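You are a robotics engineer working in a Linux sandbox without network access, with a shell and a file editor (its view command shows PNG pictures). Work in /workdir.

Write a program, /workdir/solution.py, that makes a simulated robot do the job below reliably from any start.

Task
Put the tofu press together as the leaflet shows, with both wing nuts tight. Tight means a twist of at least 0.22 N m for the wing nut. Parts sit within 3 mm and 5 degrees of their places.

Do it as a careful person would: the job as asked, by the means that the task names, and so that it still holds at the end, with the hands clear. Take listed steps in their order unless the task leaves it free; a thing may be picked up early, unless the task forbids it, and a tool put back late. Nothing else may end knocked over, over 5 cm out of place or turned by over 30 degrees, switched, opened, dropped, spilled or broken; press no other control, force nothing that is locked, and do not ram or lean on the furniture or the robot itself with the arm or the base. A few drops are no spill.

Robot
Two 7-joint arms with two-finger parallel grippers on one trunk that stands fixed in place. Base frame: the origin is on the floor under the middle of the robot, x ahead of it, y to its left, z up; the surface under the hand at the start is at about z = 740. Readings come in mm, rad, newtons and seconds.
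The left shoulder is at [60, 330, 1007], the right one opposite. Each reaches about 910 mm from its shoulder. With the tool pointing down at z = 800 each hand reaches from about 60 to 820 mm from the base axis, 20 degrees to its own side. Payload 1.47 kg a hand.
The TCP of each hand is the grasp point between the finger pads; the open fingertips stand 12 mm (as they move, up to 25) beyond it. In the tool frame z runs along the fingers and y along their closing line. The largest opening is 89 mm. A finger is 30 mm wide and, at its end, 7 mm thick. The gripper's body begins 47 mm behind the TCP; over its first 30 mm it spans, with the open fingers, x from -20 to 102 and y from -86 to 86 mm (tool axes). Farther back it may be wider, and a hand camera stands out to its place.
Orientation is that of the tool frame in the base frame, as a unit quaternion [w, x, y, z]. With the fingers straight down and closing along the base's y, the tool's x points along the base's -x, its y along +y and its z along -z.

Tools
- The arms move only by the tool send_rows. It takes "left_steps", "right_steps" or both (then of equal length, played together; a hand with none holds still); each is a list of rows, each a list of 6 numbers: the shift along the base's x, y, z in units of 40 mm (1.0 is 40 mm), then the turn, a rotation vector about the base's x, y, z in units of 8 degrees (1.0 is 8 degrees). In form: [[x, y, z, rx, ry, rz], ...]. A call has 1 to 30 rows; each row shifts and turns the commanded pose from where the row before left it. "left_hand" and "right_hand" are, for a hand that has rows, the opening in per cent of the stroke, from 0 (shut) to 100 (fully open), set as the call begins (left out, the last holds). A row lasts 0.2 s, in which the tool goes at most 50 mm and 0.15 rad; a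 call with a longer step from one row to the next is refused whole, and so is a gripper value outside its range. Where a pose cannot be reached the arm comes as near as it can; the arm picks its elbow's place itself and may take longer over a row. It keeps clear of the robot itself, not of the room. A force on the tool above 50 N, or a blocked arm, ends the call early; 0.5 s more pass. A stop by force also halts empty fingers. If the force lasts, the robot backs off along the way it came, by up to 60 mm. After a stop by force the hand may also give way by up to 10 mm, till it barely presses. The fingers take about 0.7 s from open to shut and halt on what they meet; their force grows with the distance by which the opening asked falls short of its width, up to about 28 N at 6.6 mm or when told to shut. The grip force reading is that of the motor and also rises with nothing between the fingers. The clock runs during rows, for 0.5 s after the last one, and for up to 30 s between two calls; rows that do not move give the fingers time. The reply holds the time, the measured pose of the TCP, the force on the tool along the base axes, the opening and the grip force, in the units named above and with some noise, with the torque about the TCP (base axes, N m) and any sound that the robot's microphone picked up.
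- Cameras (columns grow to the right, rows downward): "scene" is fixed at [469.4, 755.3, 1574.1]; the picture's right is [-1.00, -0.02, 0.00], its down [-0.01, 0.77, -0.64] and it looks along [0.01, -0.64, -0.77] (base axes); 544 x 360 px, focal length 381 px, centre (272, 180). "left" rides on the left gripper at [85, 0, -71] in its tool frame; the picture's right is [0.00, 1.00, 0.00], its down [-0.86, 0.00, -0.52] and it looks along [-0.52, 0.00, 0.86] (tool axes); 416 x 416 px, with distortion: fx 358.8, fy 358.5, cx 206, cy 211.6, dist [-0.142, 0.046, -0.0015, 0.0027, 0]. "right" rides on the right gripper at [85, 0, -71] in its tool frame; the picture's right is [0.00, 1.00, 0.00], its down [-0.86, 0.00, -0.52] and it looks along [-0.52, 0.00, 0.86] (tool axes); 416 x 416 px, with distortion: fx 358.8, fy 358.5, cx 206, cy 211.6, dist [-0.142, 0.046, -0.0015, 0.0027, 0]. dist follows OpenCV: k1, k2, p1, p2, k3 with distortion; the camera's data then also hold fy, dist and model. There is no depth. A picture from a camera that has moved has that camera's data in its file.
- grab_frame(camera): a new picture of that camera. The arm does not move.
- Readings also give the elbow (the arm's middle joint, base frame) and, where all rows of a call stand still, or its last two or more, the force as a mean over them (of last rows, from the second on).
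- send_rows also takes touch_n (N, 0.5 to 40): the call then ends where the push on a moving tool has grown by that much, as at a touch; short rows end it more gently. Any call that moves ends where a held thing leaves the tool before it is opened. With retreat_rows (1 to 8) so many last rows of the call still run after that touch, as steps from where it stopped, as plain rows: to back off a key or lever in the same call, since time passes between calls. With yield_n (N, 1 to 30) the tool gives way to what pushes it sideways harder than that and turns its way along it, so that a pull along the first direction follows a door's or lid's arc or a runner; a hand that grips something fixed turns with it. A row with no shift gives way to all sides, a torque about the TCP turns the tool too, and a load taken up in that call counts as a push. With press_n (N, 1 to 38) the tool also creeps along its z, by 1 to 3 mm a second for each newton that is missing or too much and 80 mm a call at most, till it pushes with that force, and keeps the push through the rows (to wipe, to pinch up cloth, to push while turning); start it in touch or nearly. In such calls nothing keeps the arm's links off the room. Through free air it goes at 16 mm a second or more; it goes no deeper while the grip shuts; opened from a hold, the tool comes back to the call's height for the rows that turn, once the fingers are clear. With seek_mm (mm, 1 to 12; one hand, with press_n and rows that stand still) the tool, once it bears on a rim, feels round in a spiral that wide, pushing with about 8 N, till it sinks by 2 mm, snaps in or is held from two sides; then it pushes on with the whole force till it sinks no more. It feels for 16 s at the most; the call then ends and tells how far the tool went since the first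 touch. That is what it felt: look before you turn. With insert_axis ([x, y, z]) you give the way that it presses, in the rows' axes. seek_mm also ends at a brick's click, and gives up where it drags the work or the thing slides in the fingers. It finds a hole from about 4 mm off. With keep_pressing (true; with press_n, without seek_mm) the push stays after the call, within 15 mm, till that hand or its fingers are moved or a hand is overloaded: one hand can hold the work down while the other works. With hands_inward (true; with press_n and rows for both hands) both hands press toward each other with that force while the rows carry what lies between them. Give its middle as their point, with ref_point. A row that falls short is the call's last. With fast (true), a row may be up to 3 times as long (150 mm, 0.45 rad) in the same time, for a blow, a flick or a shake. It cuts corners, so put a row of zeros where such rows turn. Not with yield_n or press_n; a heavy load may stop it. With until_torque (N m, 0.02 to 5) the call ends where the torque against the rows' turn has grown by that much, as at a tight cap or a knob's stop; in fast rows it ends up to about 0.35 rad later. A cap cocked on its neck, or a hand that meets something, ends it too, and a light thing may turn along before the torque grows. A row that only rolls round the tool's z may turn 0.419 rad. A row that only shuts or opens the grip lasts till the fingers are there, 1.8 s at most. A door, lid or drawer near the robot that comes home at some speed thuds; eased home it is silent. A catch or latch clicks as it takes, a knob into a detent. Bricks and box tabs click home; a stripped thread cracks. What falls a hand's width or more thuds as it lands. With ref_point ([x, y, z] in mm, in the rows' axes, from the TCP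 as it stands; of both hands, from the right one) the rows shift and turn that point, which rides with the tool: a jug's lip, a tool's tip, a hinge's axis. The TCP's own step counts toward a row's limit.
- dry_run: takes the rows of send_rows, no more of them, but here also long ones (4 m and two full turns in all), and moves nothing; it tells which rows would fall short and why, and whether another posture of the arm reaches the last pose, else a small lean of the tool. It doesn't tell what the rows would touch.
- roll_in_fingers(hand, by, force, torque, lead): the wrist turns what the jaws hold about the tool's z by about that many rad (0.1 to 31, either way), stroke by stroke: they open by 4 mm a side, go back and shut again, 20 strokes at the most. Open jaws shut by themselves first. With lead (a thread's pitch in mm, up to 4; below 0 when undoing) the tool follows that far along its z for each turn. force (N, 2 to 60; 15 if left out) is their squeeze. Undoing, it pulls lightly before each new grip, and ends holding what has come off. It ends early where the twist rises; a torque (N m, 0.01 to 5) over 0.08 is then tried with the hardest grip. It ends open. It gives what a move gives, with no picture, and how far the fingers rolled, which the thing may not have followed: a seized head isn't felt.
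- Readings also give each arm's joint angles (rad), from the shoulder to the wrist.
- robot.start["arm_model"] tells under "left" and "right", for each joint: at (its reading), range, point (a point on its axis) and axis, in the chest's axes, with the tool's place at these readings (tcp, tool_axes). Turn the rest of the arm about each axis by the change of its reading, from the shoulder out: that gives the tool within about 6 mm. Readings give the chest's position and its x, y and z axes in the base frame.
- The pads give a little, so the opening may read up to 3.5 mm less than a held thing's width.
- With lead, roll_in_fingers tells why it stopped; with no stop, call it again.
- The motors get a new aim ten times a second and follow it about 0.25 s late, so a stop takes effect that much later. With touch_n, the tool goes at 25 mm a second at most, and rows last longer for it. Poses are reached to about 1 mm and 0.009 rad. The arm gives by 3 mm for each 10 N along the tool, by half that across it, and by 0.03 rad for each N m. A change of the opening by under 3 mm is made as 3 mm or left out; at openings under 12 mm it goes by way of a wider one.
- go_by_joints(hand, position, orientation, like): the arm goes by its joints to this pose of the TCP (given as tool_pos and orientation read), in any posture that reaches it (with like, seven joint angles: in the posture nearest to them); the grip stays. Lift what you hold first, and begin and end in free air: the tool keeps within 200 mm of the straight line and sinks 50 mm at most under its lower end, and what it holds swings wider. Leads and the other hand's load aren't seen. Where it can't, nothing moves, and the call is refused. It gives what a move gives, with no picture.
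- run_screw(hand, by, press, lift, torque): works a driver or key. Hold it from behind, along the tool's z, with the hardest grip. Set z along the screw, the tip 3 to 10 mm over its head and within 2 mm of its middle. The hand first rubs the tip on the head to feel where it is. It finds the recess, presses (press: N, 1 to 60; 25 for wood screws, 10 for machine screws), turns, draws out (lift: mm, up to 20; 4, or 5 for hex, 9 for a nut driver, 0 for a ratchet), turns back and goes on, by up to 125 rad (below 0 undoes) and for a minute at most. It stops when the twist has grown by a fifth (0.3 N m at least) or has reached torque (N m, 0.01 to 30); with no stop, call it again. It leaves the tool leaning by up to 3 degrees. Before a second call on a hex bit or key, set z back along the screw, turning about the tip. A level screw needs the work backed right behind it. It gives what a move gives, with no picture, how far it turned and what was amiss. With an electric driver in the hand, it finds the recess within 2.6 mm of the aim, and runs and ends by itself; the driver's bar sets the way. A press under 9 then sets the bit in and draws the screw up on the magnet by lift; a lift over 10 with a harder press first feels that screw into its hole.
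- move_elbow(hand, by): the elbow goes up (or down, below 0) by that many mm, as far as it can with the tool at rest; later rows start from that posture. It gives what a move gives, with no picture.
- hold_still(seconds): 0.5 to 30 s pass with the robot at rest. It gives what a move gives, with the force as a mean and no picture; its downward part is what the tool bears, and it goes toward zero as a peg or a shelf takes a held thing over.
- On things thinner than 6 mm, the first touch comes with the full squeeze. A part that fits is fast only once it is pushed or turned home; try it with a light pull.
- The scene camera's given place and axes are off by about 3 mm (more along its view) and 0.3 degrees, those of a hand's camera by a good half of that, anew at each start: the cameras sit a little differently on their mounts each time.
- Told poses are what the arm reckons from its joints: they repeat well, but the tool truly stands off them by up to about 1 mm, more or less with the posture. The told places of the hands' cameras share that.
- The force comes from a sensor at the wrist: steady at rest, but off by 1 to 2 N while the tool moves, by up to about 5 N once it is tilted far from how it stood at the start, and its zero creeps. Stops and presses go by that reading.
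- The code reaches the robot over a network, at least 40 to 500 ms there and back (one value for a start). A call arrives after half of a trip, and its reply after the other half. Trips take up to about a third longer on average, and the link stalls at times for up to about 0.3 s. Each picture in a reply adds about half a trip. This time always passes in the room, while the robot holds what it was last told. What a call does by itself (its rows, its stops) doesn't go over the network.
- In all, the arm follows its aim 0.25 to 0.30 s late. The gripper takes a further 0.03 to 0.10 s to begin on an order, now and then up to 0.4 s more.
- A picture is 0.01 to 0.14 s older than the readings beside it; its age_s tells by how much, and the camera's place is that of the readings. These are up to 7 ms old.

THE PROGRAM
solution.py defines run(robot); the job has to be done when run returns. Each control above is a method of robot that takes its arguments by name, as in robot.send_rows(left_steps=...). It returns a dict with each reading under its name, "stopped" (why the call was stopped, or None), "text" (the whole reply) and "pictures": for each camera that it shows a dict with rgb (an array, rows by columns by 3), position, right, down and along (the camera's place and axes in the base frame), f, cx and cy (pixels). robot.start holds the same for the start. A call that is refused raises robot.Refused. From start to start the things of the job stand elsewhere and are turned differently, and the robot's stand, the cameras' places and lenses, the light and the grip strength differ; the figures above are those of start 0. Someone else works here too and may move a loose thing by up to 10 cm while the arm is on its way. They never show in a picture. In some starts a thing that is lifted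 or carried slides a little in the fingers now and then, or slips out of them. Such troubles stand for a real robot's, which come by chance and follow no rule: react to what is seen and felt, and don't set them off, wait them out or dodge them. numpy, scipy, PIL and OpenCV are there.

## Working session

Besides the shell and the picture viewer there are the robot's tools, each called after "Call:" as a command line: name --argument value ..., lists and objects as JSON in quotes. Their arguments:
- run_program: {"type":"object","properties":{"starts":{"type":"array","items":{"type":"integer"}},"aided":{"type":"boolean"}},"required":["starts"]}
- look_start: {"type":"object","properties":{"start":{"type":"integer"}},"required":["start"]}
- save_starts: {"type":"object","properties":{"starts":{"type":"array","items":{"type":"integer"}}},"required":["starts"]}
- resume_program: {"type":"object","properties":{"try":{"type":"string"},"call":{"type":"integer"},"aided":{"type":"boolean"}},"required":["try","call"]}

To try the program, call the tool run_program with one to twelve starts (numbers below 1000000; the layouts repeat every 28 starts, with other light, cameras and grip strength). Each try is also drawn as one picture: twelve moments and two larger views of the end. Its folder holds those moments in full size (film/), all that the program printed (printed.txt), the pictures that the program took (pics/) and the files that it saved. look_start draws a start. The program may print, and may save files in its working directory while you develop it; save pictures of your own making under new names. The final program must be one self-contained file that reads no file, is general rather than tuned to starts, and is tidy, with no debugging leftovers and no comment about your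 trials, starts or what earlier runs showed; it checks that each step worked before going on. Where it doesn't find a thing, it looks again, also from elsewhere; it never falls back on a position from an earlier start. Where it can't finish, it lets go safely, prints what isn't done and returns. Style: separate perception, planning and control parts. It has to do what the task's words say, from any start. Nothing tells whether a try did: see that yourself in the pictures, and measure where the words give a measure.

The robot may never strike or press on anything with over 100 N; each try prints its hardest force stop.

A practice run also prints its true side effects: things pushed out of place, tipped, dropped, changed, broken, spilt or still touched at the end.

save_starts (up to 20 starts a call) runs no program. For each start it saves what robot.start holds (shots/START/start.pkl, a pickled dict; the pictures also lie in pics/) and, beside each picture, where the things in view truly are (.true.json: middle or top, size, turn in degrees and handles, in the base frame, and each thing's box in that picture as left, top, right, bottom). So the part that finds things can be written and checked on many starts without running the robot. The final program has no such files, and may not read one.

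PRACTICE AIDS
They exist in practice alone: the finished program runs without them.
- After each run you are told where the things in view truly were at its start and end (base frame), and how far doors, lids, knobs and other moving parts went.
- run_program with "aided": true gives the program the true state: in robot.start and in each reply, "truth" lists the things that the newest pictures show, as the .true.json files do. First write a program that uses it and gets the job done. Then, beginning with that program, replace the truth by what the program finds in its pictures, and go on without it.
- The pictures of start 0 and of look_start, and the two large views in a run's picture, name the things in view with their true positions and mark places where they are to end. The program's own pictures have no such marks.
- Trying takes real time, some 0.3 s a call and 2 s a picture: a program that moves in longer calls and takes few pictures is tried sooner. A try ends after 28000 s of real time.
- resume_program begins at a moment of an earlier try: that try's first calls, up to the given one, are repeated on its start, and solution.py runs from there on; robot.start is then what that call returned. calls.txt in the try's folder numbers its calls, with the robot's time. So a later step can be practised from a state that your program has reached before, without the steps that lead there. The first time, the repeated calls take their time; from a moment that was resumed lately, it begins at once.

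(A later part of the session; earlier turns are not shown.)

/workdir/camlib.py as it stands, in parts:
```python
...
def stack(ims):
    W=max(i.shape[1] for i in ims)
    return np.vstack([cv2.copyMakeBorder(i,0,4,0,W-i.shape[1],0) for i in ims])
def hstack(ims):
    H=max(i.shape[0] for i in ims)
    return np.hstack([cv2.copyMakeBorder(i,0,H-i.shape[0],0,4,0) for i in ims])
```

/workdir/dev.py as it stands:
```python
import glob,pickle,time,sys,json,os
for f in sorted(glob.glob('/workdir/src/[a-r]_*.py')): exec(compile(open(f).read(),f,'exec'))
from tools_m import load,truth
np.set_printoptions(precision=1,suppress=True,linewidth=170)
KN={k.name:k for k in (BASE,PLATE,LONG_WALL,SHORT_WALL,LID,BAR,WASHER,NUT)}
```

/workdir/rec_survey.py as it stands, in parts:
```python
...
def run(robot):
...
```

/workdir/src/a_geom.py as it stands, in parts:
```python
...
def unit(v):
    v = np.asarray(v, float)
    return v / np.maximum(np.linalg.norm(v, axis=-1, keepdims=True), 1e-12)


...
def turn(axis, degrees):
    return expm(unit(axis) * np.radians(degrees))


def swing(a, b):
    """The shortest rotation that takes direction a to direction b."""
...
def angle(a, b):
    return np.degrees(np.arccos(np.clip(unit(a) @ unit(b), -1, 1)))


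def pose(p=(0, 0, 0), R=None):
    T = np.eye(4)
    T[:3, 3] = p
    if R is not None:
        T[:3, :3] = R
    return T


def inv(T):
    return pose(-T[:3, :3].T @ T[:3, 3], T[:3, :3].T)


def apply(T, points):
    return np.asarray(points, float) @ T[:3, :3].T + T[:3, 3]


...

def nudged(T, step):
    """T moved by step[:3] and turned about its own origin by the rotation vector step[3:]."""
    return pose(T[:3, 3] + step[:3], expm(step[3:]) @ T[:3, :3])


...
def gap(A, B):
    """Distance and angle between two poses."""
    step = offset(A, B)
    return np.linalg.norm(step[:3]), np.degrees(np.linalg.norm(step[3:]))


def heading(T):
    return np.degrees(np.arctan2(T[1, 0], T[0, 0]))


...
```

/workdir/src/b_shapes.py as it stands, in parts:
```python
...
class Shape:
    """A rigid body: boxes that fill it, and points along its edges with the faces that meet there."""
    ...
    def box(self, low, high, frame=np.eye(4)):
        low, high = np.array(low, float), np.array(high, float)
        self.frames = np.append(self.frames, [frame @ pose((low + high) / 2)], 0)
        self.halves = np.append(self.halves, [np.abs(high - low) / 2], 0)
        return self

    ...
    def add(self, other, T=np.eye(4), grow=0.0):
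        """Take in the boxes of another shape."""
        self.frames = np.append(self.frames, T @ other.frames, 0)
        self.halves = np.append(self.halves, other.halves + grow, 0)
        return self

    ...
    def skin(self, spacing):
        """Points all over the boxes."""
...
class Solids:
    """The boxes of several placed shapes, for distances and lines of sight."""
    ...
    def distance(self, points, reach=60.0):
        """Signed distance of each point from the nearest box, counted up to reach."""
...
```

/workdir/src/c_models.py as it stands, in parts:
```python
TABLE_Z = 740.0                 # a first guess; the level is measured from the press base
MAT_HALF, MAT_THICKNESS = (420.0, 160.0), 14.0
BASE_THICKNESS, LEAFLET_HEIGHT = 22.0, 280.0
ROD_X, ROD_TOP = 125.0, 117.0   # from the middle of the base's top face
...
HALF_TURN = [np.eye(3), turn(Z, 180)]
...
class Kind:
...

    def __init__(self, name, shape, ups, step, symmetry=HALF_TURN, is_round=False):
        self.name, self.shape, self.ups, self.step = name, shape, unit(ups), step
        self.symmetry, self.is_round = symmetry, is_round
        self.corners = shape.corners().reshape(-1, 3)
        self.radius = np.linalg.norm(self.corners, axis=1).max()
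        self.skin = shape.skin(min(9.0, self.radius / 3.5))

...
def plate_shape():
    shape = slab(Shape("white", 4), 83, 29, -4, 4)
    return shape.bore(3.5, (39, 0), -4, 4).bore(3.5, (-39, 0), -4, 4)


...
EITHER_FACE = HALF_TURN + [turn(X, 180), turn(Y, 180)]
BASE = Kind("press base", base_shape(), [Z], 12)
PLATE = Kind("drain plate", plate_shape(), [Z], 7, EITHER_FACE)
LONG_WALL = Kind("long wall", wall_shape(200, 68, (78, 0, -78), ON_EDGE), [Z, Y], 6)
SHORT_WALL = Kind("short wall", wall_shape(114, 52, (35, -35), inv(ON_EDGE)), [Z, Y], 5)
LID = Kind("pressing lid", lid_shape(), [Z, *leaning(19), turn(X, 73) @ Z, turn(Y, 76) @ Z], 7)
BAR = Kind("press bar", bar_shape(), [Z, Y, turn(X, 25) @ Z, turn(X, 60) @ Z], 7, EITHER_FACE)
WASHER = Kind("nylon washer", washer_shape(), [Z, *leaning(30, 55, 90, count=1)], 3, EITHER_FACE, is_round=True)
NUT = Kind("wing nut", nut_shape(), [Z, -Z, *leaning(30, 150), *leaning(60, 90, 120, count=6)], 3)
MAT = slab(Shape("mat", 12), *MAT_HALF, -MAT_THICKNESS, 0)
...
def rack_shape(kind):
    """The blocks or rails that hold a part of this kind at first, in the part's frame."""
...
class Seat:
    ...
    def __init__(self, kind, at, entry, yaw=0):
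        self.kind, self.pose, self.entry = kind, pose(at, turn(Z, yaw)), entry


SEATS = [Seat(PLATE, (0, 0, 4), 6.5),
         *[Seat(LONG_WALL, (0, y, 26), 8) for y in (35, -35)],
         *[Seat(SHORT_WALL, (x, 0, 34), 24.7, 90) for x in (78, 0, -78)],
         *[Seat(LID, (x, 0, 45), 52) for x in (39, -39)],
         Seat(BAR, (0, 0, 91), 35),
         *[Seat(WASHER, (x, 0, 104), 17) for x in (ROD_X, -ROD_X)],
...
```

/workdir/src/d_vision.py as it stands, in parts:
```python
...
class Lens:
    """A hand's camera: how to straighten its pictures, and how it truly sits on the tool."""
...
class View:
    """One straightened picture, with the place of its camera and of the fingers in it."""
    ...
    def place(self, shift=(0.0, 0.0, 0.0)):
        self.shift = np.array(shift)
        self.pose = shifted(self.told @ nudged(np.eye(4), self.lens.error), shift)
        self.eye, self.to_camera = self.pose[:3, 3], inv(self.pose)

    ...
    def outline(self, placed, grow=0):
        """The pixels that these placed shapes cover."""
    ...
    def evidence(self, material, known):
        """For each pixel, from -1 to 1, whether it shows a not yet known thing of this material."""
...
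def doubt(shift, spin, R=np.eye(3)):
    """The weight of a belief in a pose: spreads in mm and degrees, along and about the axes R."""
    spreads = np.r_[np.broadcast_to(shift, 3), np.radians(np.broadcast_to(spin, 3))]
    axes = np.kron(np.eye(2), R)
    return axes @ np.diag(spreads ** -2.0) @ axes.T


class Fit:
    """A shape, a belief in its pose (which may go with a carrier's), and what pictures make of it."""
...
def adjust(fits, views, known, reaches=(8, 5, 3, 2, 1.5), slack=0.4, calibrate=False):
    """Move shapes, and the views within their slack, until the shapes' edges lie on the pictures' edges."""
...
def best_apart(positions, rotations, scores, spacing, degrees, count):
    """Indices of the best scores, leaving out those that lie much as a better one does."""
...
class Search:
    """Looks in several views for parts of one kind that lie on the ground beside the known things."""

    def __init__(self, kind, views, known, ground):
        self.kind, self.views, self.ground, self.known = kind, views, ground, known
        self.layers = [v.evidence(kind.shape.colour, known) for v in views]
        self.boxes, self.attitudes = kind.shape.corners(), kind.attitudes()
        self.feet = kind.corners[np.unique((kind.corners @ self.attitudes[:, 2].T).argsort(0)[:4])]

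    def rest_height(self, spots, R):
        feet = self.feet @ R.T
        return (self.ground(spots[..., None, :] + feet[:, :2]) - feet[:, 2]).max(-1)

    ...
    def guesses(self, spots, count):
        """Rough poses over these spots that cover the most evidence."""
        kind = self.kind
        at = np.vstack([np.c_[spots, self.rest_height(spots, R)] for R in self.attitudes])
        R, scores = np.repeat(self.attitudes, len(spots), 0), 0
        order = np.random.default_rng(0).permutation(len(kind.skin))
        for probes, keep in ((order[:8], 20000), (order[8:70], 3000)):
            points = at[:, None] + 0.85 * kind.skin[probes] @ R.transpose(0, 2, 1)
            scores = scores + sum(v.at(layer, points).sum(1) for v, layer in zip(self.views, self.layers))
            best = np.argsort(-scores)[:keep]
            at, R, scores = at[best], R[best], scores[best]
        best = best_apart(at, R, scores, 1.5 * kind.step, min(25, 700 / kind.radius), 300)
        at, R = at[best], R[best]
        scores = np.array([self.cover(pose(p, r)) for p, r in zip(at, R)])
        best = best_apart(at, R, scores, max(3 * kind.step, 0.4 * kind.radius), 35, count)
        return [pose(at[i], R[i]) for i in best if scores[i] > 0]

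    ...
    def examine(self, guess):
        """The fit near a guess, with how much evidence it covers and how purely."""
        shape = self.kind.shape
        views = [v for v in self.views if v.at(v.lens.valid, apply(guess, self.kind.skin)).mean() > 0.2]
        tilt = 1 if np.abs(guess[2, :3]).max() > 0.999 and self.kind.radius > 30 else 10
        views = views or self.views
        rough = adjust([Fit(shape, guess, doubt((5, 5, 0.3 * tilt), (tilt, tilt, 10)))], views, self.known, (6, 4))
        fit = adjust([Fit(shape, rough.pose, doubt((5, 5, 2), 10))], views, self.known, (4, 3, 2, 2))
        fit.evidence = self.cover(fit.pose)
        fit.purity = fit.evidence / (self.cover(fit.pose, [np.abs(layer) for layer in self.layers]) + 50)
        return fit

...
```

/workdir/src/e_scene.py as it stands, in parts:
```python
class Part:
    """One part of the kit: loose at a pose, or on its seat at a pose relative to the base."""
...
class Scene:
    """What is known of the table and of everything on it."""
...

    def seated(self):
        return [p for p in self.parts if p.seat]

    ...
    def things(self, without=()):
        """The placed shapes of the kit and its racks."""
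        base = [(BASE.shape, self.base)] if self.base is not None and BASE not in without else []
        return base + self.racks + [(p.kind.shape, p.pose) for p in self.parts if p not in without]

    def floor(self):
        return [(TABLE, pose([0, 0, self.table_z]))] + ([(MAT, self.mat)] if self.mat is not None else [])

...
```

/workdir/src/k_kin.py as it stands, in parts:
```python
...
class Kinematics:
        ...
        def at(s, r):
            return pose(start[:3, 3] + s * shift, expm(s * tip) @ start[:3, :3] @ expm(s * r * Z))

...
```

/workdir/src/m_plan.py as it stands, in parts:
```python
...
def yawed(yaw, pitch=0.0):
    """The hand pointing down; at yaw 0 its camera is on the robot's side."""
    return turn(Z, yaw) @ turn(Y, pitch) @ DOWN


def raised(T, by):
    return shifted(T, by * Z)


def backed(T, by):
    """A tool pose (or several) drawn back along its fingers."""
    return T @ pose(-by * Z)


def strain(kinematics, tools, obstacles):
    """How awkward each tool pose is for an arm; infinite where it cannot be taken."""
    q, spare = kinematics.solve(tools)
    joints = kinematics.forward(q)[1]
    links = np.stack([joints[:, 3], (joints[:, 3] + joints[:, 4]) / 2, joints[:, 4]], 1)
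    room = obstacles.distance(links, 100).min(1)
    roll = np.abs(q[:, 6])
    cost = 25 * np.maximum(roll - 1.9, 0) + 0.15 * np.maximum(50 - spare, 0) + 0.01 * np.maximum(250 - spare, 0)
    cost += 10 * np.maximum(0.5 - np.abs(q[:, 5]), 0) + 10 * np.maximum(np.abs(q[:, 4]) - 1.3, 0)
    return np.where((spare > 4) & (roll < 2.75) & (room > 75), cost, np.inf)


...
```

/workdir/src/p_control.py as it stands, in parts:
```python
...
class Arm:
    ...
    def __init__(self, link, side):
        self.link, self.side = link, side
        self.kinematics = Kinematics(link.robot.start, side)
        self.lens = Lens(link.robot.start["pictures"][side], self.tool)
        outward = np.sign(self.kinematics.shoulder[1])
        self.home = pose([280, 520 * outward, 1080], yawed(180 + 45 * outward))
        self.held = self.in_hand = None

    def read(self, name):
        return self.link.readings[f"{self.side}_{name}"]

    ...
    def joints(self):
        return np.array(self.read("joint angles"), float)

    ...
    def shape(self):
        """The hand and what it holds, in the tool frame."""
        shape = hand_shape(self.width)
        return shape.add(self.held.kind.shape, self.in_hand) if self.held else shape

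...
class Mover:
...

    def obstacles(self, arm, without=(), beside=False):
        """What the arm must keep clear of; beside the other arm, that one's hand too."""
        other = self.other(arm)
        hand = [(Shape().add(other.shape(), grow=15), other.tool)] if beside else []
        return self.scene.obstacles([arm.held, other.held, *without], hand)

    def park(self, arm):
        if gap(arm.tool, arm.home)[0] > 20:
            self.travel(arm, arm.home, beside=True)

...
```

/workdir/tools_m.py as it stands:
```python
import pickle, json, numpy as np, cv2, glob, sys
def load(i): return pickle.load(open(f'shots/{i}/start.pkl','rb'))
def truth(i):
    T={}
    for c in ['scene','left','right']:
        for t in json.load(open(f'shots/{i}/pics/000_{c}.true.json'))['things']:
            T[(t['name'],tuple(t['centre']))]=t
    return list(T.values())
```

```bash
cd /workdir && python - <<'E'
s=open('src/m_plan.py').read()
s=s.replace('''    cost += 10 * np.maximum(0.5 - np.abs(q[:, 5]), 0) + 10 * np.maximum(np.abs(q[:, 4]) - 1.3, 0)
    return np.where((spare > 4) & (roll < 2.75) & (room > 75), cost, np.inf)''','''    cost += 10 * np.maximum(0.3 - np.abs(q[:, 5]), 0) + 10 * np.maximum(np.abs(q[:, 4]) - 1.3, 0)
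    elbow_behind = kinematics.shoulder[0] - joints[:, 3, 0]
    cost += 0.3 * np.maximum(elbow_behind - 20, 0)
    return np.where((spare > 4) & (roll < 2.75) & (room > 75) & (elbow_behind < 115), cost, np.inf)''')
open('src/m_plan.py','w').write(s)
s=open('src/p_control.py').read()
s=s.replace("pose([280, 520 * outward, 1080], yawed(180 + 45 * outward))","pose([440, 490 * outward, 1015], yawed(180 + 30 * outward))")
a=s.index('    def obstacles(self, arm'); b=s.index('    def park(')
s=s[:a]+'''    def obstacles(self, arm, without=(), beside=False):
        """What the arm must keep clear of, with the other hand parked or, beside it, where it is."""
        other = self.other(arm)
        hand = Shape().add(other.shape(), grow=15), other.tool if beside else other.home
        return self.scene.obstacles([arm.held, other.held, *without], [hand])

'''+s[b:]
open('src/p_control.py','w').write(s)
E
cat > src/f_read.py <<'E'
PLANE_STEP = 4.0


def plane_map(views, material, height):
    """How much each cell of a level plane looks like this material, and the cells' places."""
    cells = np.stack(np.meshgrid(np.arange(100, 1200, PLANE_STEP), np.arange(-800, 800, PLANE_STEP)), -1)
    points = np.dstack([cells, np.full(cells.shape[:2], height)])
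    total, count = 0, 0
    for view in views:
        seen = view.at(view.lens.valid & ~view.outline([view.fingers], 3), points)
        total, count = total + seen * (view.at(view.share(material), points) / 255), count + seen
    return total / np.maximum(count, 1), cells


def largest_patch(mask):
    labels, count = ndimage.label(mask)
    return labels == 1 + np.argmax(np.bincount(labels.ravel())[1:]) if count else mask


def level_pose(T, z):
    return pose([*T[:2, 3], z], turn(Z, heading(T)))


def read_mat(scene, views):
    share, cells = plane_map(views, "mat", scene.table_z + MAT_THICKNESS)
    patch = largest_patch(ndimage.binary_closing(ndimage.binary_opening(share > 0.4, iterations=2), iterations=4))
    centre, sides, yaw = cv2.minAreaRect(cells[patch].astype(np.float32))
    guess = pose([*centre, scene.table_z + MAT_THICKNESS], turn(Z, yaw + 90 * (sides[1] > sides[0])))
    fit = adjust([Fit(MAT, guess, doubt((20, 20, 0.1), (0.01, 0.01, 3)))], views, scene.things(), (14, 8, 5, 3, 2))
    scene.mat = level_pose(fit.pose, guess[2, 3])


def read_leaflet(scene, views):
    """Wall off the leaflet: a large white patch beyond the mat, which leans back from its foot."""
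    share, cells = plane_map(views, "white", scene.table_z)
    local = apply(inv(scene.mat), np.dstack([cells, 0 * share]))
    beyond = (np.abs(local[..., :2]) > np.add(MAT_HALF, 15)).any(2) & (cells[..., 0] > scene.mat[0, 3])
    patch = largest_patch(ndimage.binary_opening(ndimage.binary_closing(beyond & (share > 0.3), iterations=3),
                                                 iterations=6))
    if patch.sum() * PLANE_STEP ** 2 < 5000:
        return
    hull = cv2.convexHull(cells[patch].astype(np.float32))[:, 0].astype(float)
    sides = np.roll(hull, -1, 0) - hull
    foot = np.argmax(-sides[:, 1] * (np.abs(sides[:, 0]) < np.abs(sides[:, 1])))
    frame = pose([*(hull[foot] + sides[foot] / 2), scene.table_z], turn(Z, 90 + heading(swing(X, [*sides[foot], 0]))))
    reach = max(np.linalg.norm(sides[foot]) / 2 + 40, 230)
    scene.walls.append((Shape().box([-3, -reach, -30], [200, reach, LEAFLET_HEIGHT]), frame @ pose(R=turn(Y, 12))))


def resting(kind, T, ground):
    """A belief in the pose of a part that lies near T: level and on the ground if it seems so."""
    up = np.argmax(np.abs(T[2, :3]))
    axis = T[:3, up] * np.sign(T[2, up])
    flat = angle(axis, Z) < (4 if kind.radius > 30 else 9) and (up == 2 or kind.radius > 30)
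    guess = pose(T[:3, 3], swing(axis, Z) @ T[:3, :3]) if flat else T
    points = apply(guess, kind.skin)
    drop = (points[:, 2] - ground(points[:, :2])).min()
    if abs(drop) > 4:
        return T, doubt(4, 6)
    return raised(guess, -drop), doubt((4, 4, 0.3), (0.3, 0.3, 8)) if flat else doubt((4, 4, 1), 8)


def refit(scene, part, views, reaches=(7, 4, 2.5, 1.5)):
    """Fit a loose part anew where it was last seen."""
    known, ground = scene.things([part]) + scene.floor(), scene.ground()
    fit = Fit(part.kind.shape, *resting(part.kind, part.pose, ground))
    adjust([fit], views, known, reaches[:-1])
    return adjust([Fit(part.kind.shape, *resting(part.kind, fit.pose, ground), start=fit.pose)], views, known,
                  reaches[-2:])


def believable(kind, fit):
    return fit.quality > (0.62 if kind.radius > 30 else 0.55) and fit.purity > 0.45


def read_parts(scene, zones, kinds):
    """Search zones, each a list of views and a middle, for the parts of these kinds that are not yet known."""
    for kind in kinds:
        wanted = sum(seat.kind is kind for seat in SEATS) - sum(part.kind is kind for part in scene.parts)
        if wanted <= 0:
            continue
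        known, ground = scene.things(), scene.ground()
        fits = [fit for views, middle, reach in zones
                for fit in Search(kind, views, known, ground).run(middle[:2] - reach, middle[:2] + reach)]
        for fit in sorted(fits, key=lambda f: -f.quality * f.purity ** 0.5):
            overlap = (Solids(scene.things()).distance(apply(fit.pose, 0.8 * kind.skin)) < 0).mean()
            taken = any(p.kind is kind and gap(p.pose, fit.pose)[0] < min(25, kind.radius) for p in scene.parts)
            if DEBUG: print('   ', kind.name, fit.pose[:3, 3].round(), 'q %.2f p %.2f n %d' % (fit.quality, fit.purity, fit.count), overlap, taken)
            if wanted and believable(kind, fit) and overlap < 0.1 and not taken:
                scene.parts.append(Part(kind, fit.pose))
                wanted -= 1


def read_racks(scene):
    """Parts that lie as they are handed out stand in racks, which stay behind."""
    for part in scene.parts:
        if part.kind in (PLATE, LONG_WALL, SHORT_WALL) and abs(part.pose[2, 2]) > 0.99:
            scene.racks.append((rack_shape(part.kind), level_pose(part.pose, part.pose[2, 3])))


def calibrate(scene, views):
    """Find how a camera sits on its tool, and the base's place, from views of things at rest."""
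    base = Fit(BASE.shape, scene.base, doubt((5, 5, 3), (0.05, 0.05, 2)))
    large = [p for p in scene.parts if p.kind.radius > 30]
    adjust([base] + [Fit(p.kind.shape, p.pose, doubt(3, 2)) for p in large], views,
           scene.things([BASE] + large), (5, 3, 2, 1.5), calibrate=True)
    for view in views:
        view.place()
    return base


E
python - <<'E'
s=open('/workdir/src/m_plan.py').read()
a=s.index('def raised('); b=s.index('def backed(')
r=s[a:b]; open('/workdir/src/m_plan.py','w').write(s[:a]+s[b:])
g=open('/workdir/src/a_geom.py').read().replace('def nudged(',r+'def nudged(')
open('/workdir/src/a_geom.py','w').write(g)
g=open('/workdir/src/f_read.py').read().replace("heading(swing(X, [*sides[foot], 0]))","np.degrees(np.arctan2(*sides[foot, ::-1]))")
open('/workdir/src/f_read.py','w').write(g)
E
cat > t_survey.py <<'E'
from dev import *
import dev
dev.DEBUG=len(sys.argv)>2
for f in sorted(glob.glob(f'runs/00[89]_start{sys.argv[1]}/rec.pkl')):
    t0=time.process_time()
    D=pickle.load(open(f,'rb')); n=int(f.split('start')[1].split('/')[0]); TR=truth(n%28)
    L={}; V=[]
    for r in D['rec']:
        L.setdefault(r['side'],Lens(r['picture'],r['tool'])); V.append(View(L[r['side']],r['picture'],r['tool'],r['width']))
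    sc=Scene(); b=np.array([t for t in TR if t['name']=='press base'][0]['centre']); b[2]=776
    sc.base=level_pose(pose(b+[2,-2,0],turn(Z,90.5)),777)
    out=[]
    for vs in (V[1:4],V[7:10]):
        F=calibrate(sc,vs); out.append(F.pose[:3,3]-b); sc.base=F.pose
    sc.table_z=sc.base[2,3]-36
    read_mat(sc,V); read_leaflet(sc,V)
    c=sc.base[:3,3]
    read_parts(sc,[(V[4:7],c-300*Y,260),(V[1:4]+V[7:10],c,260),(V[10:13],c+300*Y,260)],[BAR,PLATE,LONG_WALL,SHORT_WALL,LID,WASHER,NUT])
    for vs in (V[1:7],V[7:13]):
        F=calibrate(sc,vs); out.append(F.pose[:3,3]-b)
    lf=[t for t in TR if 'leaflet' in t['name']]
    print(n,'base err',*out,'mat',sc.mat[:2,3]-b[:2],round(heading(sc.mat),1),'leaf',[(T[:2,3]-b[:2],round(heading(T))) for _,T in sc.walls],[(np.array(t['centre'][:2])-b[:2],t['yaw']) for t in lf],'%.0fs'%(time.process_time()-t0))
    s=''
    for p in sc.parts:
        F=refit(sc,p,[v for v in V if v.at(v.lens.valid,p.pose[:3,3])])
        cen=apply(F.pose,p.kind.skin); 
        t=min((t for t in TR if t['name']==p.kind.name),key=lambda t:np.linalg.norm(t['centre']-F.pose[:3,3]))
        tl=angle(F.pose[:3,2],Z)
        if p.kind in(WASHER,BAR,PLATE): tl=min(tl,180-tl); t=dict(t,tilt=min(t['tilt'],180-t['tilt']))
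        s+=' %s %.1f/%.0f/%.2f'%(p.kind.name.split()[p.kind.name.endswith('wall')-1][:3],np.linalg.norm(t['centre']-F.pose[:3,3]),tl-t['tilt'],F.quality)
    print('  ',len(sc.parts),s)
E
(python t_survey.py '[023]*' > tmp/a.txt 2>&1 &  python t_survey.py '[45]*' > tmp/b.txt 2>&1; wait); cat tmp/a.txt tmp/b.txt
```

```text
0 base err [0.7 1.5 0.8] [ 1.9 -0.4  0.5] [0.5 1.2 0.8] [ 2.1 -0.2 -0.3] mat [2.  0.6] 90.1 leaf [(array([ 212., -340.]), -8)] [] 18s
   11  bar 2.1/0/0.91 pla 1.6/1/0.74 lon 1.9/0/0.81 lon 2.0/0/0.76 sho 1.7/0/0.79 sho 1.7/0/0.79 sho 1.7/0/0.84 lid 1.1/-0/0.71 lid 2.6/-1/0.67 was 1.6/0/0.65 nut 1.2/2/0.65
2 base err [ 1.  -0.3  1.8] [ 0.6 -1.2  2.6] [ 0.9 -0.4  1.1] [-0.6  0.4  0.6] mat [ 0.5 -1.4] 90.1 leaf [(array([ 332., -554.]), 26)] [] 18s
   9  bar 2.0/0/0.91 pla 1.2/0/0.79 lon 1.7/0/0.82 lon 1.6/0/0.79 sho 2.0/0/0.78 lid 1.8/0/0.68 lid 2.2/0/0.70 was 2.0/0/0.75 nut 1.4/-0/0.67
32 base err [0.7 0.5 0.4] [ 0.8 -1.1  0.7] [0.6 0.5 0.4] [ 0.8 -1.   0.7] mat [ 0.9 -0.4] 89.9 leaf [(array([ 226., -204.]), 8)] [] 17s
   13  bar 1.1/0/0.92 pla 1.5/0/0.88 lon 1.5/0/0.81 lon 1.5/0/0.80 sho 1.0/0/0.84 sho 0.9/0/0.80 sho 1.0/0/0.82 lid 1.0/0/0.72 lid 0.9/0/0.70 was 0.9/0/0.81 was 1.7/-1/0.65 nut 0.9/0/0.77 nut 1.2/0/0.67
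35 base err [ 0.   0.2 -2.1] [ 0.  -0.  -0.7] [-1.3  0.4 -1.3] [-0. -0. -1.] mat [-0.2 -0.2] 89.8 leaf [(array([ 262., -228.]), -6)] [] 16s
   11  bar 1.3/0/0.92 pla 0.7/0/0.84 lon 0.9/0/0.86 lon 1.0/0/0.81 sho 2.8/0/0.69 sho 1.5/0/0.82 sho 1.5/0/0.83 lid 1.1/0/0.76 lid 1.3/0/0.72 nut 1.7/0/0.76 nut 1.7/0/0.67
38 base err [ 0.1 -0.5 -0.2] [-1.   0.  -1.5] [ 0.  -0.5 -0.3] [-1.  -0.  -1.5] mat [-0.  -0.3] 90.1 leaf [(array([ 352., -598.]), 25)] [] 16s
   9  bar 1.1/0/0.95 lon 1.5/0/0.83 lon 1.6/0/0.79 sho 1.3/0/0.84 sho 1.2/0/0.84 sho 1.3/0/0.82 lid 1.5/0/0.75 lid 0.4/-1/0.72 nut 1.3/1/0.82
44 base err [-0.8  1.3 -0.2] [ 0.9  0.3 -0.1] [-0.6  1.2 -0.1] [ 0.8  0.3 -0.3] mat [0.1 0.9] 89.9 leaf [(array([ 258., -332.]), -12)] [] 16s
   12  bar 1.0/0/0.90 pla 0.8/0/0.84 lon 0.7/0/0.80 lon 1.1/0/0.78 sho 1.2/0/0.84 sho 1.1/0/0.81 sho 1.1/0/0.80 lid 0.9/-1/0.74 lid 0.9/0/0.77 was 0.5/0/0.81 was 1.2/0/0.79 nut 1.7/2/0.75
49 base err [ 0.2 -1.2  0.8] [-0.8  0.6 -0.2] [ 0.3 -1.   0.8] [-0.8  0.7 -0.3] mat [0.1 0.3] 89.9 leaf [(array([ 354., -452.]), 33)] [] 16s
   9  bar 0.3/0/0.94 lon 1.1/0/0.86 lon 1.2/0/0.85 sho 1.1/0/0.87 sho 1.2/0/0.81 sho 0.8/0/0.81 lid 1.0/-1/0.75 lid 0.9/0/0.74 was 0.4/0/0.83
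52 base err [ 0.3 -0.9  1.1] [-0.7  0.1  0.4] [ 0.3 -0.7  0.5] [-0.6 -0.   0. ] mat [ 0.3 -0.6] 90.1 leaf [(array([ 360., -652.]), 36)] [(array([ 359., -271.]), -103.0)] 14s
   12  bar 0.7/0/0.96 pla 0.4/1/0.87 lon 0.6/0/0.82 lon 0.6/0/0.76 sho 0.7/0/0.87 sho 1.0/0/0.81 lid 0.9/0/0.75 lid 1.2/-1/0.69 was 1.6/-0/0.76 was 1.0/0/0.81 nut 0.6/0/0.81 nut 0.4/-0/0.72
55 base err [-0.5 -1.4  5. ] [0.8 0.6 0.6] [-0.3  0.2  1.9] [0.8 0.4 0.4] mat [0.1 0.3] 90.0 leaf [(array([ 232., -266.]), 3)] [] 15s
   13  bar 1.5/-0/0.90 pla 1.6/1/0.87 lon 1.0/0/0.85 lon 1.2/0/0.79 sho 1.3/0/0.83 sho 1.1/0/0.82 sho 1.1/0/0.81 lid 1.9/0/0.75 lid 1.1/0/0.73 was 1.0/0/0.79 was 1.2/0/0.83 nut 0.9/0/0.73 nut 1.0/-1/0.71
```

```bash
cd /workdir && cat > t_show.py <<'E'
from dev import *
COL=dict(mat=(0,160,0),table=(90,110,140),dark=(0,0,140),light=(60,170,230),brass=(0,255,255),white=(255,255,255),black=(30,30,30))
def classes(v):
    im=sum(v.share(k)[...,None]/255.*np.array(c) for k,c in COL.items()); return im.astype(np.uint8)
def recviews(n):
    D=pickle.load(open(glob.glob(f'runs/00[89]_start{n}/rec.pkl')[0],'rb')); L={}; V=[]
    for r in D['rec']:
        L.setdefault(r['side'],Lens(r['picture'],r['tool'])); V.append(View(L[r['side']],r['picture'],r['tool'],r['width']))
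    return V
if __name__=='__main__':
    a=[];b=[]
    for s in sys.argv[1:]:
        n,i=s.split(':'); v=recviews(n)[int(i)]
        a.append(v.image[...,::-1].astype(np.uint8)); b.append(classes(v)); print(s,v.balance)
    im=np.vstack([np.hstack(a),np.hstack(b)]); cv2.imwrite('tmp/m.png',cv2.resize(im,None,fx=.6,fy=.6,interpolation=cv2.INTER_AREA))
E
python t_show.py 38:11 49:11 49:4 2:4 35:4
```

```text
38:11 [127. 161. 142.]
49:11 [146. 168. 130.]
49:4 [127. 144. 111.]
2:4 [117. 148. 121.]
35:4 [122. 148. 116.]
```

View /workdir/tmp/m.png

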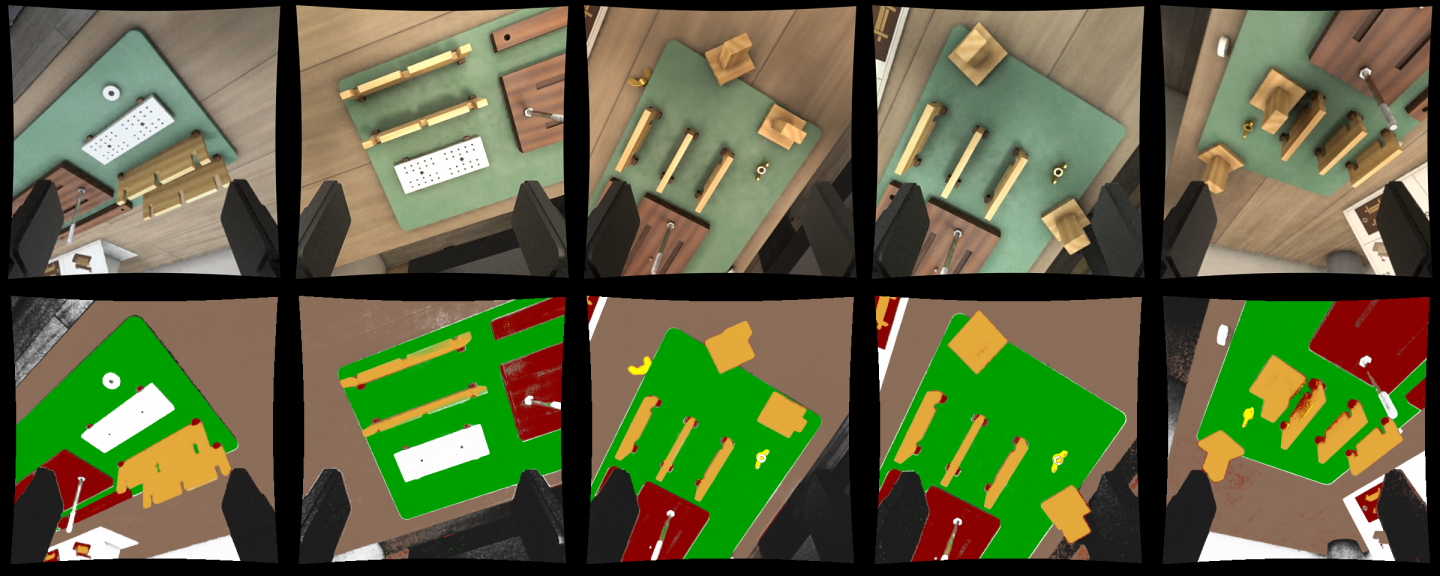

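```bash
cd /workdir && for n in 49 2; do python t_survey.py $n d 2>&1 | grep -v True | grep -v 'bar\|lid\|long' | cut -c1-110 | awk '!s[$1$2$3$4]++' > tmp/$n.txt & done; wait; cat tmp/49.txt tmp/2.txt
```

```text
    drain plate [403. 298. 761.] q 0.59 p 0.92 n 549 0.0 False
    drain plate [402. 297. 759.] q 0.58 p 0.91 n 492 0.0 False
    drain plate [352. 277. 757.] q 0.23 p 0.12 n 244 0.0 False
    short wall [ 500. -246.  781.] q 0.86 p 0.86 n 584 0.0 False
    short wall [ 575. -246.  781.] q 0.83 p 0.85 n 648 0.0 False
    short wall [ 425. -246.  781.] q 0.83 p 0.83 n 648 0.0 False
    short wall [ 600. -282.  758.] q 0.43 p 0.89 n 153 0.048484848484848485 False
    short wall [ 623. -257.  758.] q 0.37 p 0.54 n 120 0.01818181818181818 False
    short wall [ 622. -256.  758.] q 0.33 p 0.58 n 140 0.01818181818181818 False
    short wall [ 621. -256.  758.] q 0.33 p 0.56 n 140 0.01818181818181818 False
    short wall [ 605. -235.  780.] q 0.34 p 0.44 n 170 0.06363636363636363 False
    short wall [ 551. -247.  760.] q 0.21 p 0.34 n 669 0.09090909090909091 False
    short wall [ 521. -461.  758.] q 0.20 p 0.34 n 529 0.0 False
    short wall [ 520. -461.  759.] q 0.19 p 0.35 n 516 0.0 False
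    short wall [ 525. -438.  759.] q 0.16 p 0.31 n 665 0.0 False
    short wall [ 526. -439.  758.] q 0.15 p 0.32 n 653 0.0 False
    nylon washer [297.  24. 758.] q 0.83 p 0.77 n 364 0.0 False
    nylon washer [ 731. -170.  751.] q 0.33 p 0.96 n 124 0.0 False
    nylon washer [ 721. -163.  751.] q 0.33 p 0.91 n 129 0.0 False
    nylon washer [ 722. -173.  751.] q 0.32 p 0.93 n 117 0.0 False
    nylon washer [388. 349. 766.] q 0.31 p 0.96 n 192 0.0 False
    nylon washer [388. 367. 766.] q 0.30 p 0.90 n 197 0.0 False
    nylon washer [387. 363. 766.] q 0.28 p 0.96 n 186 0.0 False
    nylon washer [399. 226. 767.] q 0.27 p 0.96 n 145 0.0 False
    nylon washer [399. 229. 766.] q 0.26 p 0.96 n 139 0.0 False
    nylon washer [387. 294. 765.] q 0.24 p 0.95 n 190 0.0 False
    nylon washer [399. 228. 766.] q 0.23 p 0.97 n 130 0.0 False
    nylon washer [390. 295. 759.] q 0.17 p 0.97 n 201 0.0 False
    nylon washer [398. 365. 764.] q 0.16 p 0.96 n 197 0.0 False
    nylon washer [397. 363. 761.] q 0.16 p 0.97 n 198 0.0 False
    nylon washer [389. 300. 760.] q 0.16 p 0.97 n 199 0.0 False
    nylon washer [437. -38. 788.] q 0.19 p 0.61 n 28 0.0 False
    nylon washer [436. -42. 788.] q 0.19 p 0.61 n 29 0.0 False
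    nylon washer [406. 366. 764.] q 0.15 p 0.96 n 198 0.0 False
    nylon washer [402. 300. 760.] q 0.11 p 0.97 n 199 0.0 False
    nylon washer [440. -44. 788.] q 0.09 p 0.51 n 37 0.0 False
    wing nut [ 355. -300.  766.] q 0.80 p 0.36 n 582 0.0 False
    wing nut [ 364. -261.  775.] q 0.53 p 0.26 n 199 0.0 False
    wing nut [ 363. -264.  773.] q 0.57 p 0.22 n 199 0.0 False
    wing nut [ 367. -259.  774.] q 0.53 p 0.22 n 180 0.0 False
    wing nut [ 362. -261.  774.] q 0.50 p 0.20 n 193 0.0 False
    wing nut [ 623. -333.  751.] q 0.46 p 0.21 n 503 0.0 False
    wing nut [ 624. -331.  751.] q 0.38 p 0.24 n 433 0.0 False
    wing nut [ 622. -333.  755.] q 0.42 p 0.15 n 504 0.0 False
    wing nut [ 626. -328.  751.] q 0.39 p 0.12 n 407 0.0 False
49 base err [ 0.2 -1.2  0.8] [-0.8  0.6 -0.2] [ 0.3 -1.   0.8] [-0.8  0.7 -0.3] mat [0.1 0.3] 89.9 leaf [(arra
    drain plate [604. 295. 764.] q 0.65 p 0.98 n 511 0.0 False
    drain plate [ 894. -208.  746.] q 0.53 p 0.63 n 168 0.0 False
    drain plate [ 895. -164.  747.] q 0.42 p 0.80 n 198 0.0 False
    drain plate [933. -43. 746.] q 0.35 p 0.95 n 154 0.0 False
    drain plate [932. -43. 746.] q 0.35 p 0.95 n 154 0.0 False
    drain plate [ 902. -262.  747.] q 0.55 p 0.27 n 180 0.0 False
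    drain plate [951. -24. 746.] q 0.27 p 0.97 n 198 0.0 False
    drain plate [885. -95. 761.] q 0.28 p 0.59 n 154 0.0 False
    drain plate [ 937. -138.  747.] q 0.18 p 0.93 n 198 0.0 False
    drain plate [ 892. -134.  761.] q 0.20 p 0.71 n 191 0.0 False
    drain plate [899. -83. 761.] q 0.19 p 0.75 n 198 0.0 False
    drain plate [ 956. -131.  747.] q 0.16 p 0.98 n 198 0.0 False
    drain plate [ 890. -127.  761.] q 0.19 p 0.69 n 193 0.0 False
    drain plate [ 877. -147.  760.] q 0.17 p 0.64 n 194 0.0 False
    drain plate [ 900. -115.  761.] q 0.15 p 0.65 n 198 0.0 False
    short wall [ 776. -245.  782.] q 0.83 p 0.81 n 661 0.0 False
    short wall [ 487. -252.  761.] q 0.37 p 0.64 n 164 0.0 False
    short wall [ 472. -214.  762.] q 0.42 p 0.49 n 449 0.0 False
    short wall [ 802. -292.  763.] q 0.31 p 0.88 n 227 0.05454545454545454 False
    short wall [ 481. -255.  783.] q 0.28 p 0.86 n 209 0.0 False
    short wall [ 811. -294.  762.] q 0.26 p 0.96 n 212 0.01818181818181818 False
    short wall [ 815. -297.  762.] q 0.24 p 0.97 n 215 0.0 False
    short wall [ 482. -252.  761.] q 0.34 p 0.48 n 486 0.0 False
    short wall [ 471. -218.  762.] q 0.32 p 0.53 n 447 0.0 False
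    short wall [ 486. -252.  761.] q 0.28 p 0.65 n 174 0.0 False
    short wall [ 798. -287.  783.] q 0.26 p 0.30 n 292 0.05454545454545454 False
    short wall [ 467. -230.  761.] q 0.18 p 0.58 n 397 0.0 False
    short wall [ 777. -417.  762.] q 0.16 p 0.48 n 417 0.0 False
    nylon washer [527. 245. 759.] q 0.57 p 0.82 n 196 0.0 False
    nylon washer [ 875. -234.  755.] q 0.33 p 0.93 n 115 0.0 False
    nylon washer [ 878. -236.  753.] q 0.31 p 0.92 n 110 0.0 False
    nylon washer [ 877. -236.  753.] q 0.30 p 0.92 n 110 0.0 False
    nylon washer [ 876. -234.  754.] q 0.30 p 0.92 n 110 0.0 False
    nylon washer [862. -93. 752.] q 0.29 p 0.92 n 110 0.0 False
    nylon washer [861. -94. 752.] q 0.28 p 0.92 n 110 0.0 False
    nylon washer [862. -94. 752.] q 0.27 p 0.92 n 110 0.0 False
    nylon washer [860. -93. 753.] q 0.23 p 0.92 n 117 0.0 False
    nylon washer [876. -85. 753.] q 0.21 p 0.96 n 103 0.0 False
    nylon washer [863. -95. 754.] q 0.20 p 0.96 n 108 0.0 False
    nylon washer [874. -90. 751.] q 0.18 p 0.97 n 106 0.0 False
    nylon washer [446. 495. 755.] q 0.12 p 0.88 n 44 0.0 False
    wing nut [ 556. -301.  766.] q 0.80 p 0.36 n 586 0.0 False
    wing nut [475.   7. 752.] q 0.56 p 0.58 n 1046 0.0 False
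    wing nut [ 557. -302.  768.] q 0.56 p 0.38 n 573 0.0 False
    wing nut [480.  42. 768.] q 0.61 p 0.17 n 33 0.0 False
    wing nut [ 555. -300.  772.] q 0.44 p 0.11 n 501 0.0 False
2 base err [ 1.  -0.3  1.8] [ 0.6 -1.2  2.6] [ 0.9 -0.4  1.1] [-0.6  0.4  0.6] mat [ 0.5 -1.4] 90.1 leaf [(arr
```

```bash
cd /workdir && python - <<'E'
s=open('src/c_models.py').read()
s=s.replace('''symmetry=HALF_TURN, is_round=False):
        self.name, self.shape, self.ups, self.step = name, shape, unit(ups), step
        self.symmetry, self.is_round = symmetry, is_round''','''symmetry=HALF_TURN, is_round=False, perches=(0,)):
        self.name, self.shape, self.ups, self.step = name, shape, unit(ups), step
        self.symmetry, self.is_round, self.perches = symmetry, is_round, perches''')
s=s.replace('plate_shape(), [Z], 7, EITHER_FACE)','plate_shape(), [Z], 7, EITHER_FACE, perches=(7, 0))')
s=s.replace('''        self.skin = shape.skin(''','''        self.small = self.radius < 30
        self.skin = shape.skin(''')
open('src/c_models.py','w').write(s)

s=open('src/d_vision.py').read()
s=s.replace('''    def __init__(self, kind, views, known, ground):
        self.kind, self.views, self.ground, self.known = kind, views, ground, known
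        self.layers = [v.evidence(kind.shape.colour, known) for v in views]
''','''    def __init__(self, kind, views, known, ground):
        self.kind, self.views, self.ground, self.known = kind, views, ground, known
        self.layers = [v.evidence(kind.shape.colour, known) for v in views]
        if kind.shape.colour == "white":
            for view, layer in zip(views, self.layers):
                labels = ndimage.label(ndimage.binary_opening(layer > 0, iterations=2))[0]
                largest = 12 * (kind.radius * view.lens.f / (view.eye[2] - TABLE_Z - 20)) ** 2
                layer[(np.bincount(labels.ravel()) > largest)[labels] & (labels > 0)] = 0
''')
s=s.replace("tilt = 1 if np.abs(guess[2, :3]).max() > 0.999 and self.kind.radius > 30 else 10","tilt = 1 if np.abs(guess[2, :3]).max() > 0.999 and not self.kind.small else 10")
s=s.replace('''        best = best_apart(at, R, scores, 1.5 * kind.step, min(25, 700 / kind.radius), 300)''','''        best = best_apart(at, R, scores, 1.5 * kind.step, min(25, 700 / kind.radius), 200)''')
s=s.replace('''            best = np.argsort(-scores)[:keep]
''','''            best = np.argsort(-scores)[:keep]
''')
open('src/d_vision.py','w').write(s)

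s=open('src/f_read.py').read()
a=s.index('def believable('); b=s.index('def read_racks(')
s=s[:a]+'''def believable(kind, fit):
    quality, purity = {NUT: (0.4, 0.15), WASHER: (0.45, 0.4)}.get(kind, (0.58, 0.5))
    return fit.quality > quality and fit.purity > purity and fit.count > 50


def candidates(scene, kind, views, middle, reach):
    """Fits of a kind's shape near a middle that are believable and keep out of the known things."""
    known, ground, fits = scene.things() + scene.walls, scene.ground(), []
    for perch in kind.perches:
        search = Search(kind, views, known, lambda spots: ground(spots) + perch)
        fits += [fit for fit in search.run(middle[:2] - reach, middle[:2] + reach, 8) if believable(kind, fit)]
    return fits


def read_parts(scene, zones, kinds):
    """Search zones (views, middle, reach) for the parts of these kinds that are not yet known."""
    for kind in kinds:
        promising = list(zones)
        while promising and scene.missing(kind):
            fits = [(fit, zone) for zone in promising for fit in candidates(scene, kind, *zone)]
            promising = []
            for fit, zone in sorted(fits, key=lambda pair: -pair[0].quality * pair[0].purity ** 0.3):
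                overlap = (Solids(scene.things() + scene.walls).distance(apply(fit.pose, 0.8 * kind.skin)) < 0).mean()
                taken = any(p.kind is kind and gap(p.pose, fit.pose)[0] < 22 for p in scene.parts)
                if DEBUG: print('   ', kind.name, fit.pose[:3, 3].round(), 'q %.2f p %.2f n %d' % (fit.quality, fit.purity, fit.count), overlap, taken)
                if scene.missing(kind) and overlap < 0.1 and not taken:
                    scene.parts.append(Part(kind, fit.pose))
                    promising += [zone] * all(zone is not other for other in promising)


'''+s[b:]
s=s.replace("(4 if kind.radius > 30 else 9) and (up == 2 or kind.radius > 30)","(9 if kind.small else 4) and (up == 2 or not kind.small)")
s=s.replace("if p.kind.radius > 30]","if not p.kind.small]").replace("(5, 3, 2, 1.5), calibrate=True","(8, 6, 4, 3, 2, 1.5), calibrate=True")
open('src/f_read.py','w').write(s)
s=open('src/e_scene.py').read()
s=s.replace('''    def seated(self):''','''    def missing(self, kind):
        return sum(seat.kind is kind for seat in SEATS) - sum(part.kind is kind for part in self.parts)

    def seated(self):''')
open('src/e_scene.py','w').write(s)
E
cat > t_leaf.py <<'E'
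from t_show import *
ims=[]
for n in (0,2,32,38,49,52):
    V=recviews(n); b=np.array([t for t in truth(n%28) if t['name']=='press base'][0]['centre'])
    im=sum(plane_map(V,k,740.)[0][...,None]*np.array(c) for k,c in COL.items()).astype(np.uint8)
    ims.append(im)
cv2.imwrite('tmp/m.png',cv2.resize(np.hstack(ims),None,fx=.8,fy=.8))
E
python t_leaf.py
```

```text
(no output)
```

View /workdir/tmp/m.png

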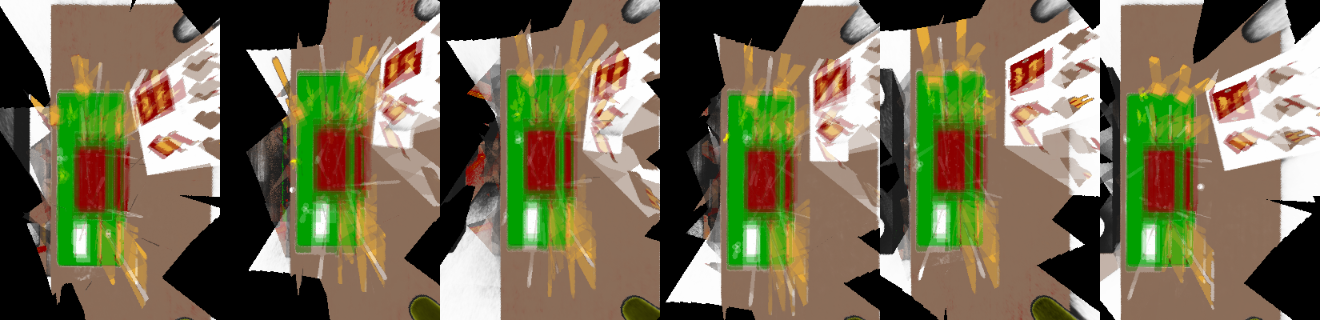

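```bash
cd /workdir && python - <<'E'
s=open('src/f_read.py').read()
a=s.index('    patch = largest_patch(ndimage.binary_opening(ndimage.binary_closing(beyond'); b=s.index('def resting(')
s=s[:a]+'''    printed = share + plane_map(views, "dark", scene.table_z)[0] * ndimage.binary_dilation(share > 0.7, iterations=8)
    patch = largest_patch(ndimage.binary_opening(beyond & (printed > 0.55), iterations=4))
    if patch.sum() * PLANE_STEP ** 2 < 4000:
        return
    hull = cv2.approxPolyDP(cv2.convexHull(cells[patch].astype(np.float32)), 5, True)[:, 0].astype(float)
    sides = np.roll(hull, -1, 0) - hull
    middles = hull + sides / 2
    foot = np.argmax(-sides[:, 1] * np.exp((hull[:, 0].min() - middles[:, 0]) / 60))
    frame = pose([*middles[foot], scene.table_z], turn(Z, 90 + np.degrees(np.arctan2(*sides[foot, ::-1]))))
    half = max(np.linalg.norm(sides[foot]) / 2 + 40, 210)
    scene.walls.append((Shape().box([-3, -half, 0], [200, half, LEAFLET_HEIGHT]), frame @ pose(R=turn(Y, 20))))


'''+s[b:]
open('src/f_read.py','w').write(s)
s=open('src/c_models.py').read().replace("22.0, 280.0","22.0, 320.0")
open('src/c_models.py','w').write(s)
E
sed -i 's/^dev.DEBUG=len(sys.argv)>2/dev.DEBUG=len(sys.argv)>2/; s/,\[(np.array(t\[.centre.\]\[:2\])-b\[:2\],t\[.yaw.\]) for t in lf\]//' t_survey.py
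(python t_survey.py '[023]*' > tmp/a.txt 2>&1 &  python t_survey.py '[45]*' > tmp/b.txt 2>&1; wait); cat tmp/a.txt tmp/b.txt
```

```text
0 base err [0.7 1.5 0.8] [ 1.9 -0.4  0.5] [0.5 1.2 0.9] [ 2.1 -0.2 -0.2] mat [2.  0.5] 90.1 leaf [(array([ 256., -152.]), -12)] 16s
   13  bar 2.1/0/0.91 pla 1.7/1/0.74 lon 1.9/0/0.81 lon 2.0/0/0.76 sho 1.7/0/0.79 sho 1.7/0/0.80 sho 1.7/0/0.84 lid 1.1/-0/0.71 lid 2.6/-1/0.67 was 1.6/0/0.65 was 1.7/0/0.77 nut 1.2/1/0.65 nut 1.7/0/0.74
2 base err [ 1.  -0.3  1.7] [ 1.3 -1.   2.9] [ 0.9 -0.4  1.1] [-0.6  0.4  0.5] mat [ 0.8 -1.3] 90.1 leaf [(array([ 228., -300.]), 6)] 17s
   10  bar 2.2/0/0.90 pla 1.2/0/0.79 lon 1.9/0/0.81 lon 1.8/0/0.79 sho 2.2/0/0.79 lid 2.1/0/0.67 lid 2.4/0/0.69 was 2.4/0/0.68 nut 2.5/0/0.69 nut 1.4/-0/0.67
32 base err [0.7 0.5 0.4] [ 0.8 -1.1  0.7] [0.6 0.5 0.4] [ 0.8 -1.   0.6] mat [ 0.9 -0.4] 89.9 leaf [(array([ 228., -190.]), 8)] 15s
   13  bar 1.1/0/0.92 pla 1.5/0/0.88 lon 1.4/0/0.81 lon 1.4/0/0.80 sho 0.9/0/0.80 sho 1.0/0/0.82 sho 0.9/0/0.84 lid 1.0/0/0.72 lid 0.9/0/0.70 was 0.9/0/0.81 was 1.7/-1/0.66 nut 0.9/0/0.77 nut 1.2/0/0.67
35 base err [-1.5  0.3 -0.4] [ 0.  -0.  -0.5] [-1.4  0.4 -0.2] [-0.1  0.  -0.2] mat [-0.8  0.5] 89.8 leaf [(array([ 272., -190.]), -6)] 18s
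   10  bar 1.0/0/0.93 pla 0.4/0/0.84 lon 0.5/0/0.86 lon 0.6/0/0.81 sho 1.2/0/0.82 lid 1.0/0/0.75 lid 1.4/0/0.71 was 1.3/-1/0.67 nut 1.7/0/0.76 nut 1.6/-0/0.66
38 base err [ 0.1 -0.4 -0.2] [-1.   0.  -1.5] [ 0.  -0.5 -0.3] [-1.  -0.  -1.5] mat [-0.  -0.3] 90.1 leaf [(array([ 252., -282.]), 0)] 16s
   13  bar 1.1/0/0.95 pla 1.4/1/0.87 lon 1.5/0/0.83 lon 1.5/0/0.79 sho 1.3/0/0.84 sho 1.2/0/0.84 sho 1.3/0/0.82 lid 1.5/0/0.75 lid 0.4/-1/0.72 was 1.3/0/0.81 was 1.8/0/0.82 nut 1.3/1/0.82 nut 1.5/0/0.79
44 base err [-0.8  1.3 -0.2] [ 0.9  0.3 -0.1] [-0.7  1.2  0. ] [ 0.7  0.3 -0.3] mat [0.1 0.9] 89.9 leaf [(array([ 274., -272.]), -11)] 14s
   13  bar 1.0/1/0.90 pla 0.9/0/0.84 lon 0.7/0/0.80 lon 1.1/0/0.78 sho 1.2/0/0.84 sho 1.1/0/0.81 sho 1.1/0/0.80 lid 0.9/0/0.77 lid 1.0/-1/0.74 was 0.6/0/0.81 was 1.2/0/0.78 nut 1.7/2/0.74 nut 19.8/149/0.24
49 base err [ 0.2 -1.2  0.8] [-0.8  0.6 -0.2] [ 0.3 -1.   0.8] [-0.8  0.7 -0.3] mat [0.  0.3] 89.9 leaf [(array([ 276., -292.]), 1)] 16s
   13  bar 0.3/0/0.94 pla 1.0/1/0.84 lon 1.1/0/0.86 lon 1.2/0/0.85 sho 1.1/0/0.87 sho 1.2/0/0.81 sho 0.8/0/0.81 lid 0.9/-1/0.75 lid 0.9/0/0.74 was 0.4/0/0.83 was 1.1/0/0.75 nut 0.7/0/0.78 nut 42.6/120/0.19
52 base err [ 0.3 -0.9  1.1] [-0.7  0.1  0.4] [ 0.3 -0.7  0.5] [-0.6 -0.1  0. ] mat [ 0.3 -0.6] 90.1 leaf [(array([ 276., -240.]), -14)] 14s
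   12  bar 0.7/0/0.96 pla 0.4/1/0.88 lon 0.6/0/0.82 lon 0.6/0/0.76 sho 0.7/0/0.87 sho 1.0/0/0.81 lid 0.9/0/0.75 lid 1.2/-1/0.69 was 1.0/0/0.81 was 1.6/-0/0.76 nut 0.6/0/0.81 nut 0.4/-0/0.72
55 base err [-0.5 -1.4  5. ] [0.8 0.6 0.6] [-0.3  0.2  2. ] [0.8 0.4 0.6] mat [0.1 0.3] 90.0 leaf [(array([ 228., -254.]), 4)] 16s
   13  bar 1.6/-0/0.90 pla 1.7/1/0.86 lon 1.1/0/0.85 lon 1.3/0/0.79 sho 1.4/0/0.83 sho 1.2/0/0.82 sho 1.2/0/0.81 lid 2.0/0/0.75 lid 1.2/0/0.73 was 1.1/0/0.78 was 1.2/0/0.83 nut 1.1/-1/0.71 nut 1.0/0/0.73
```

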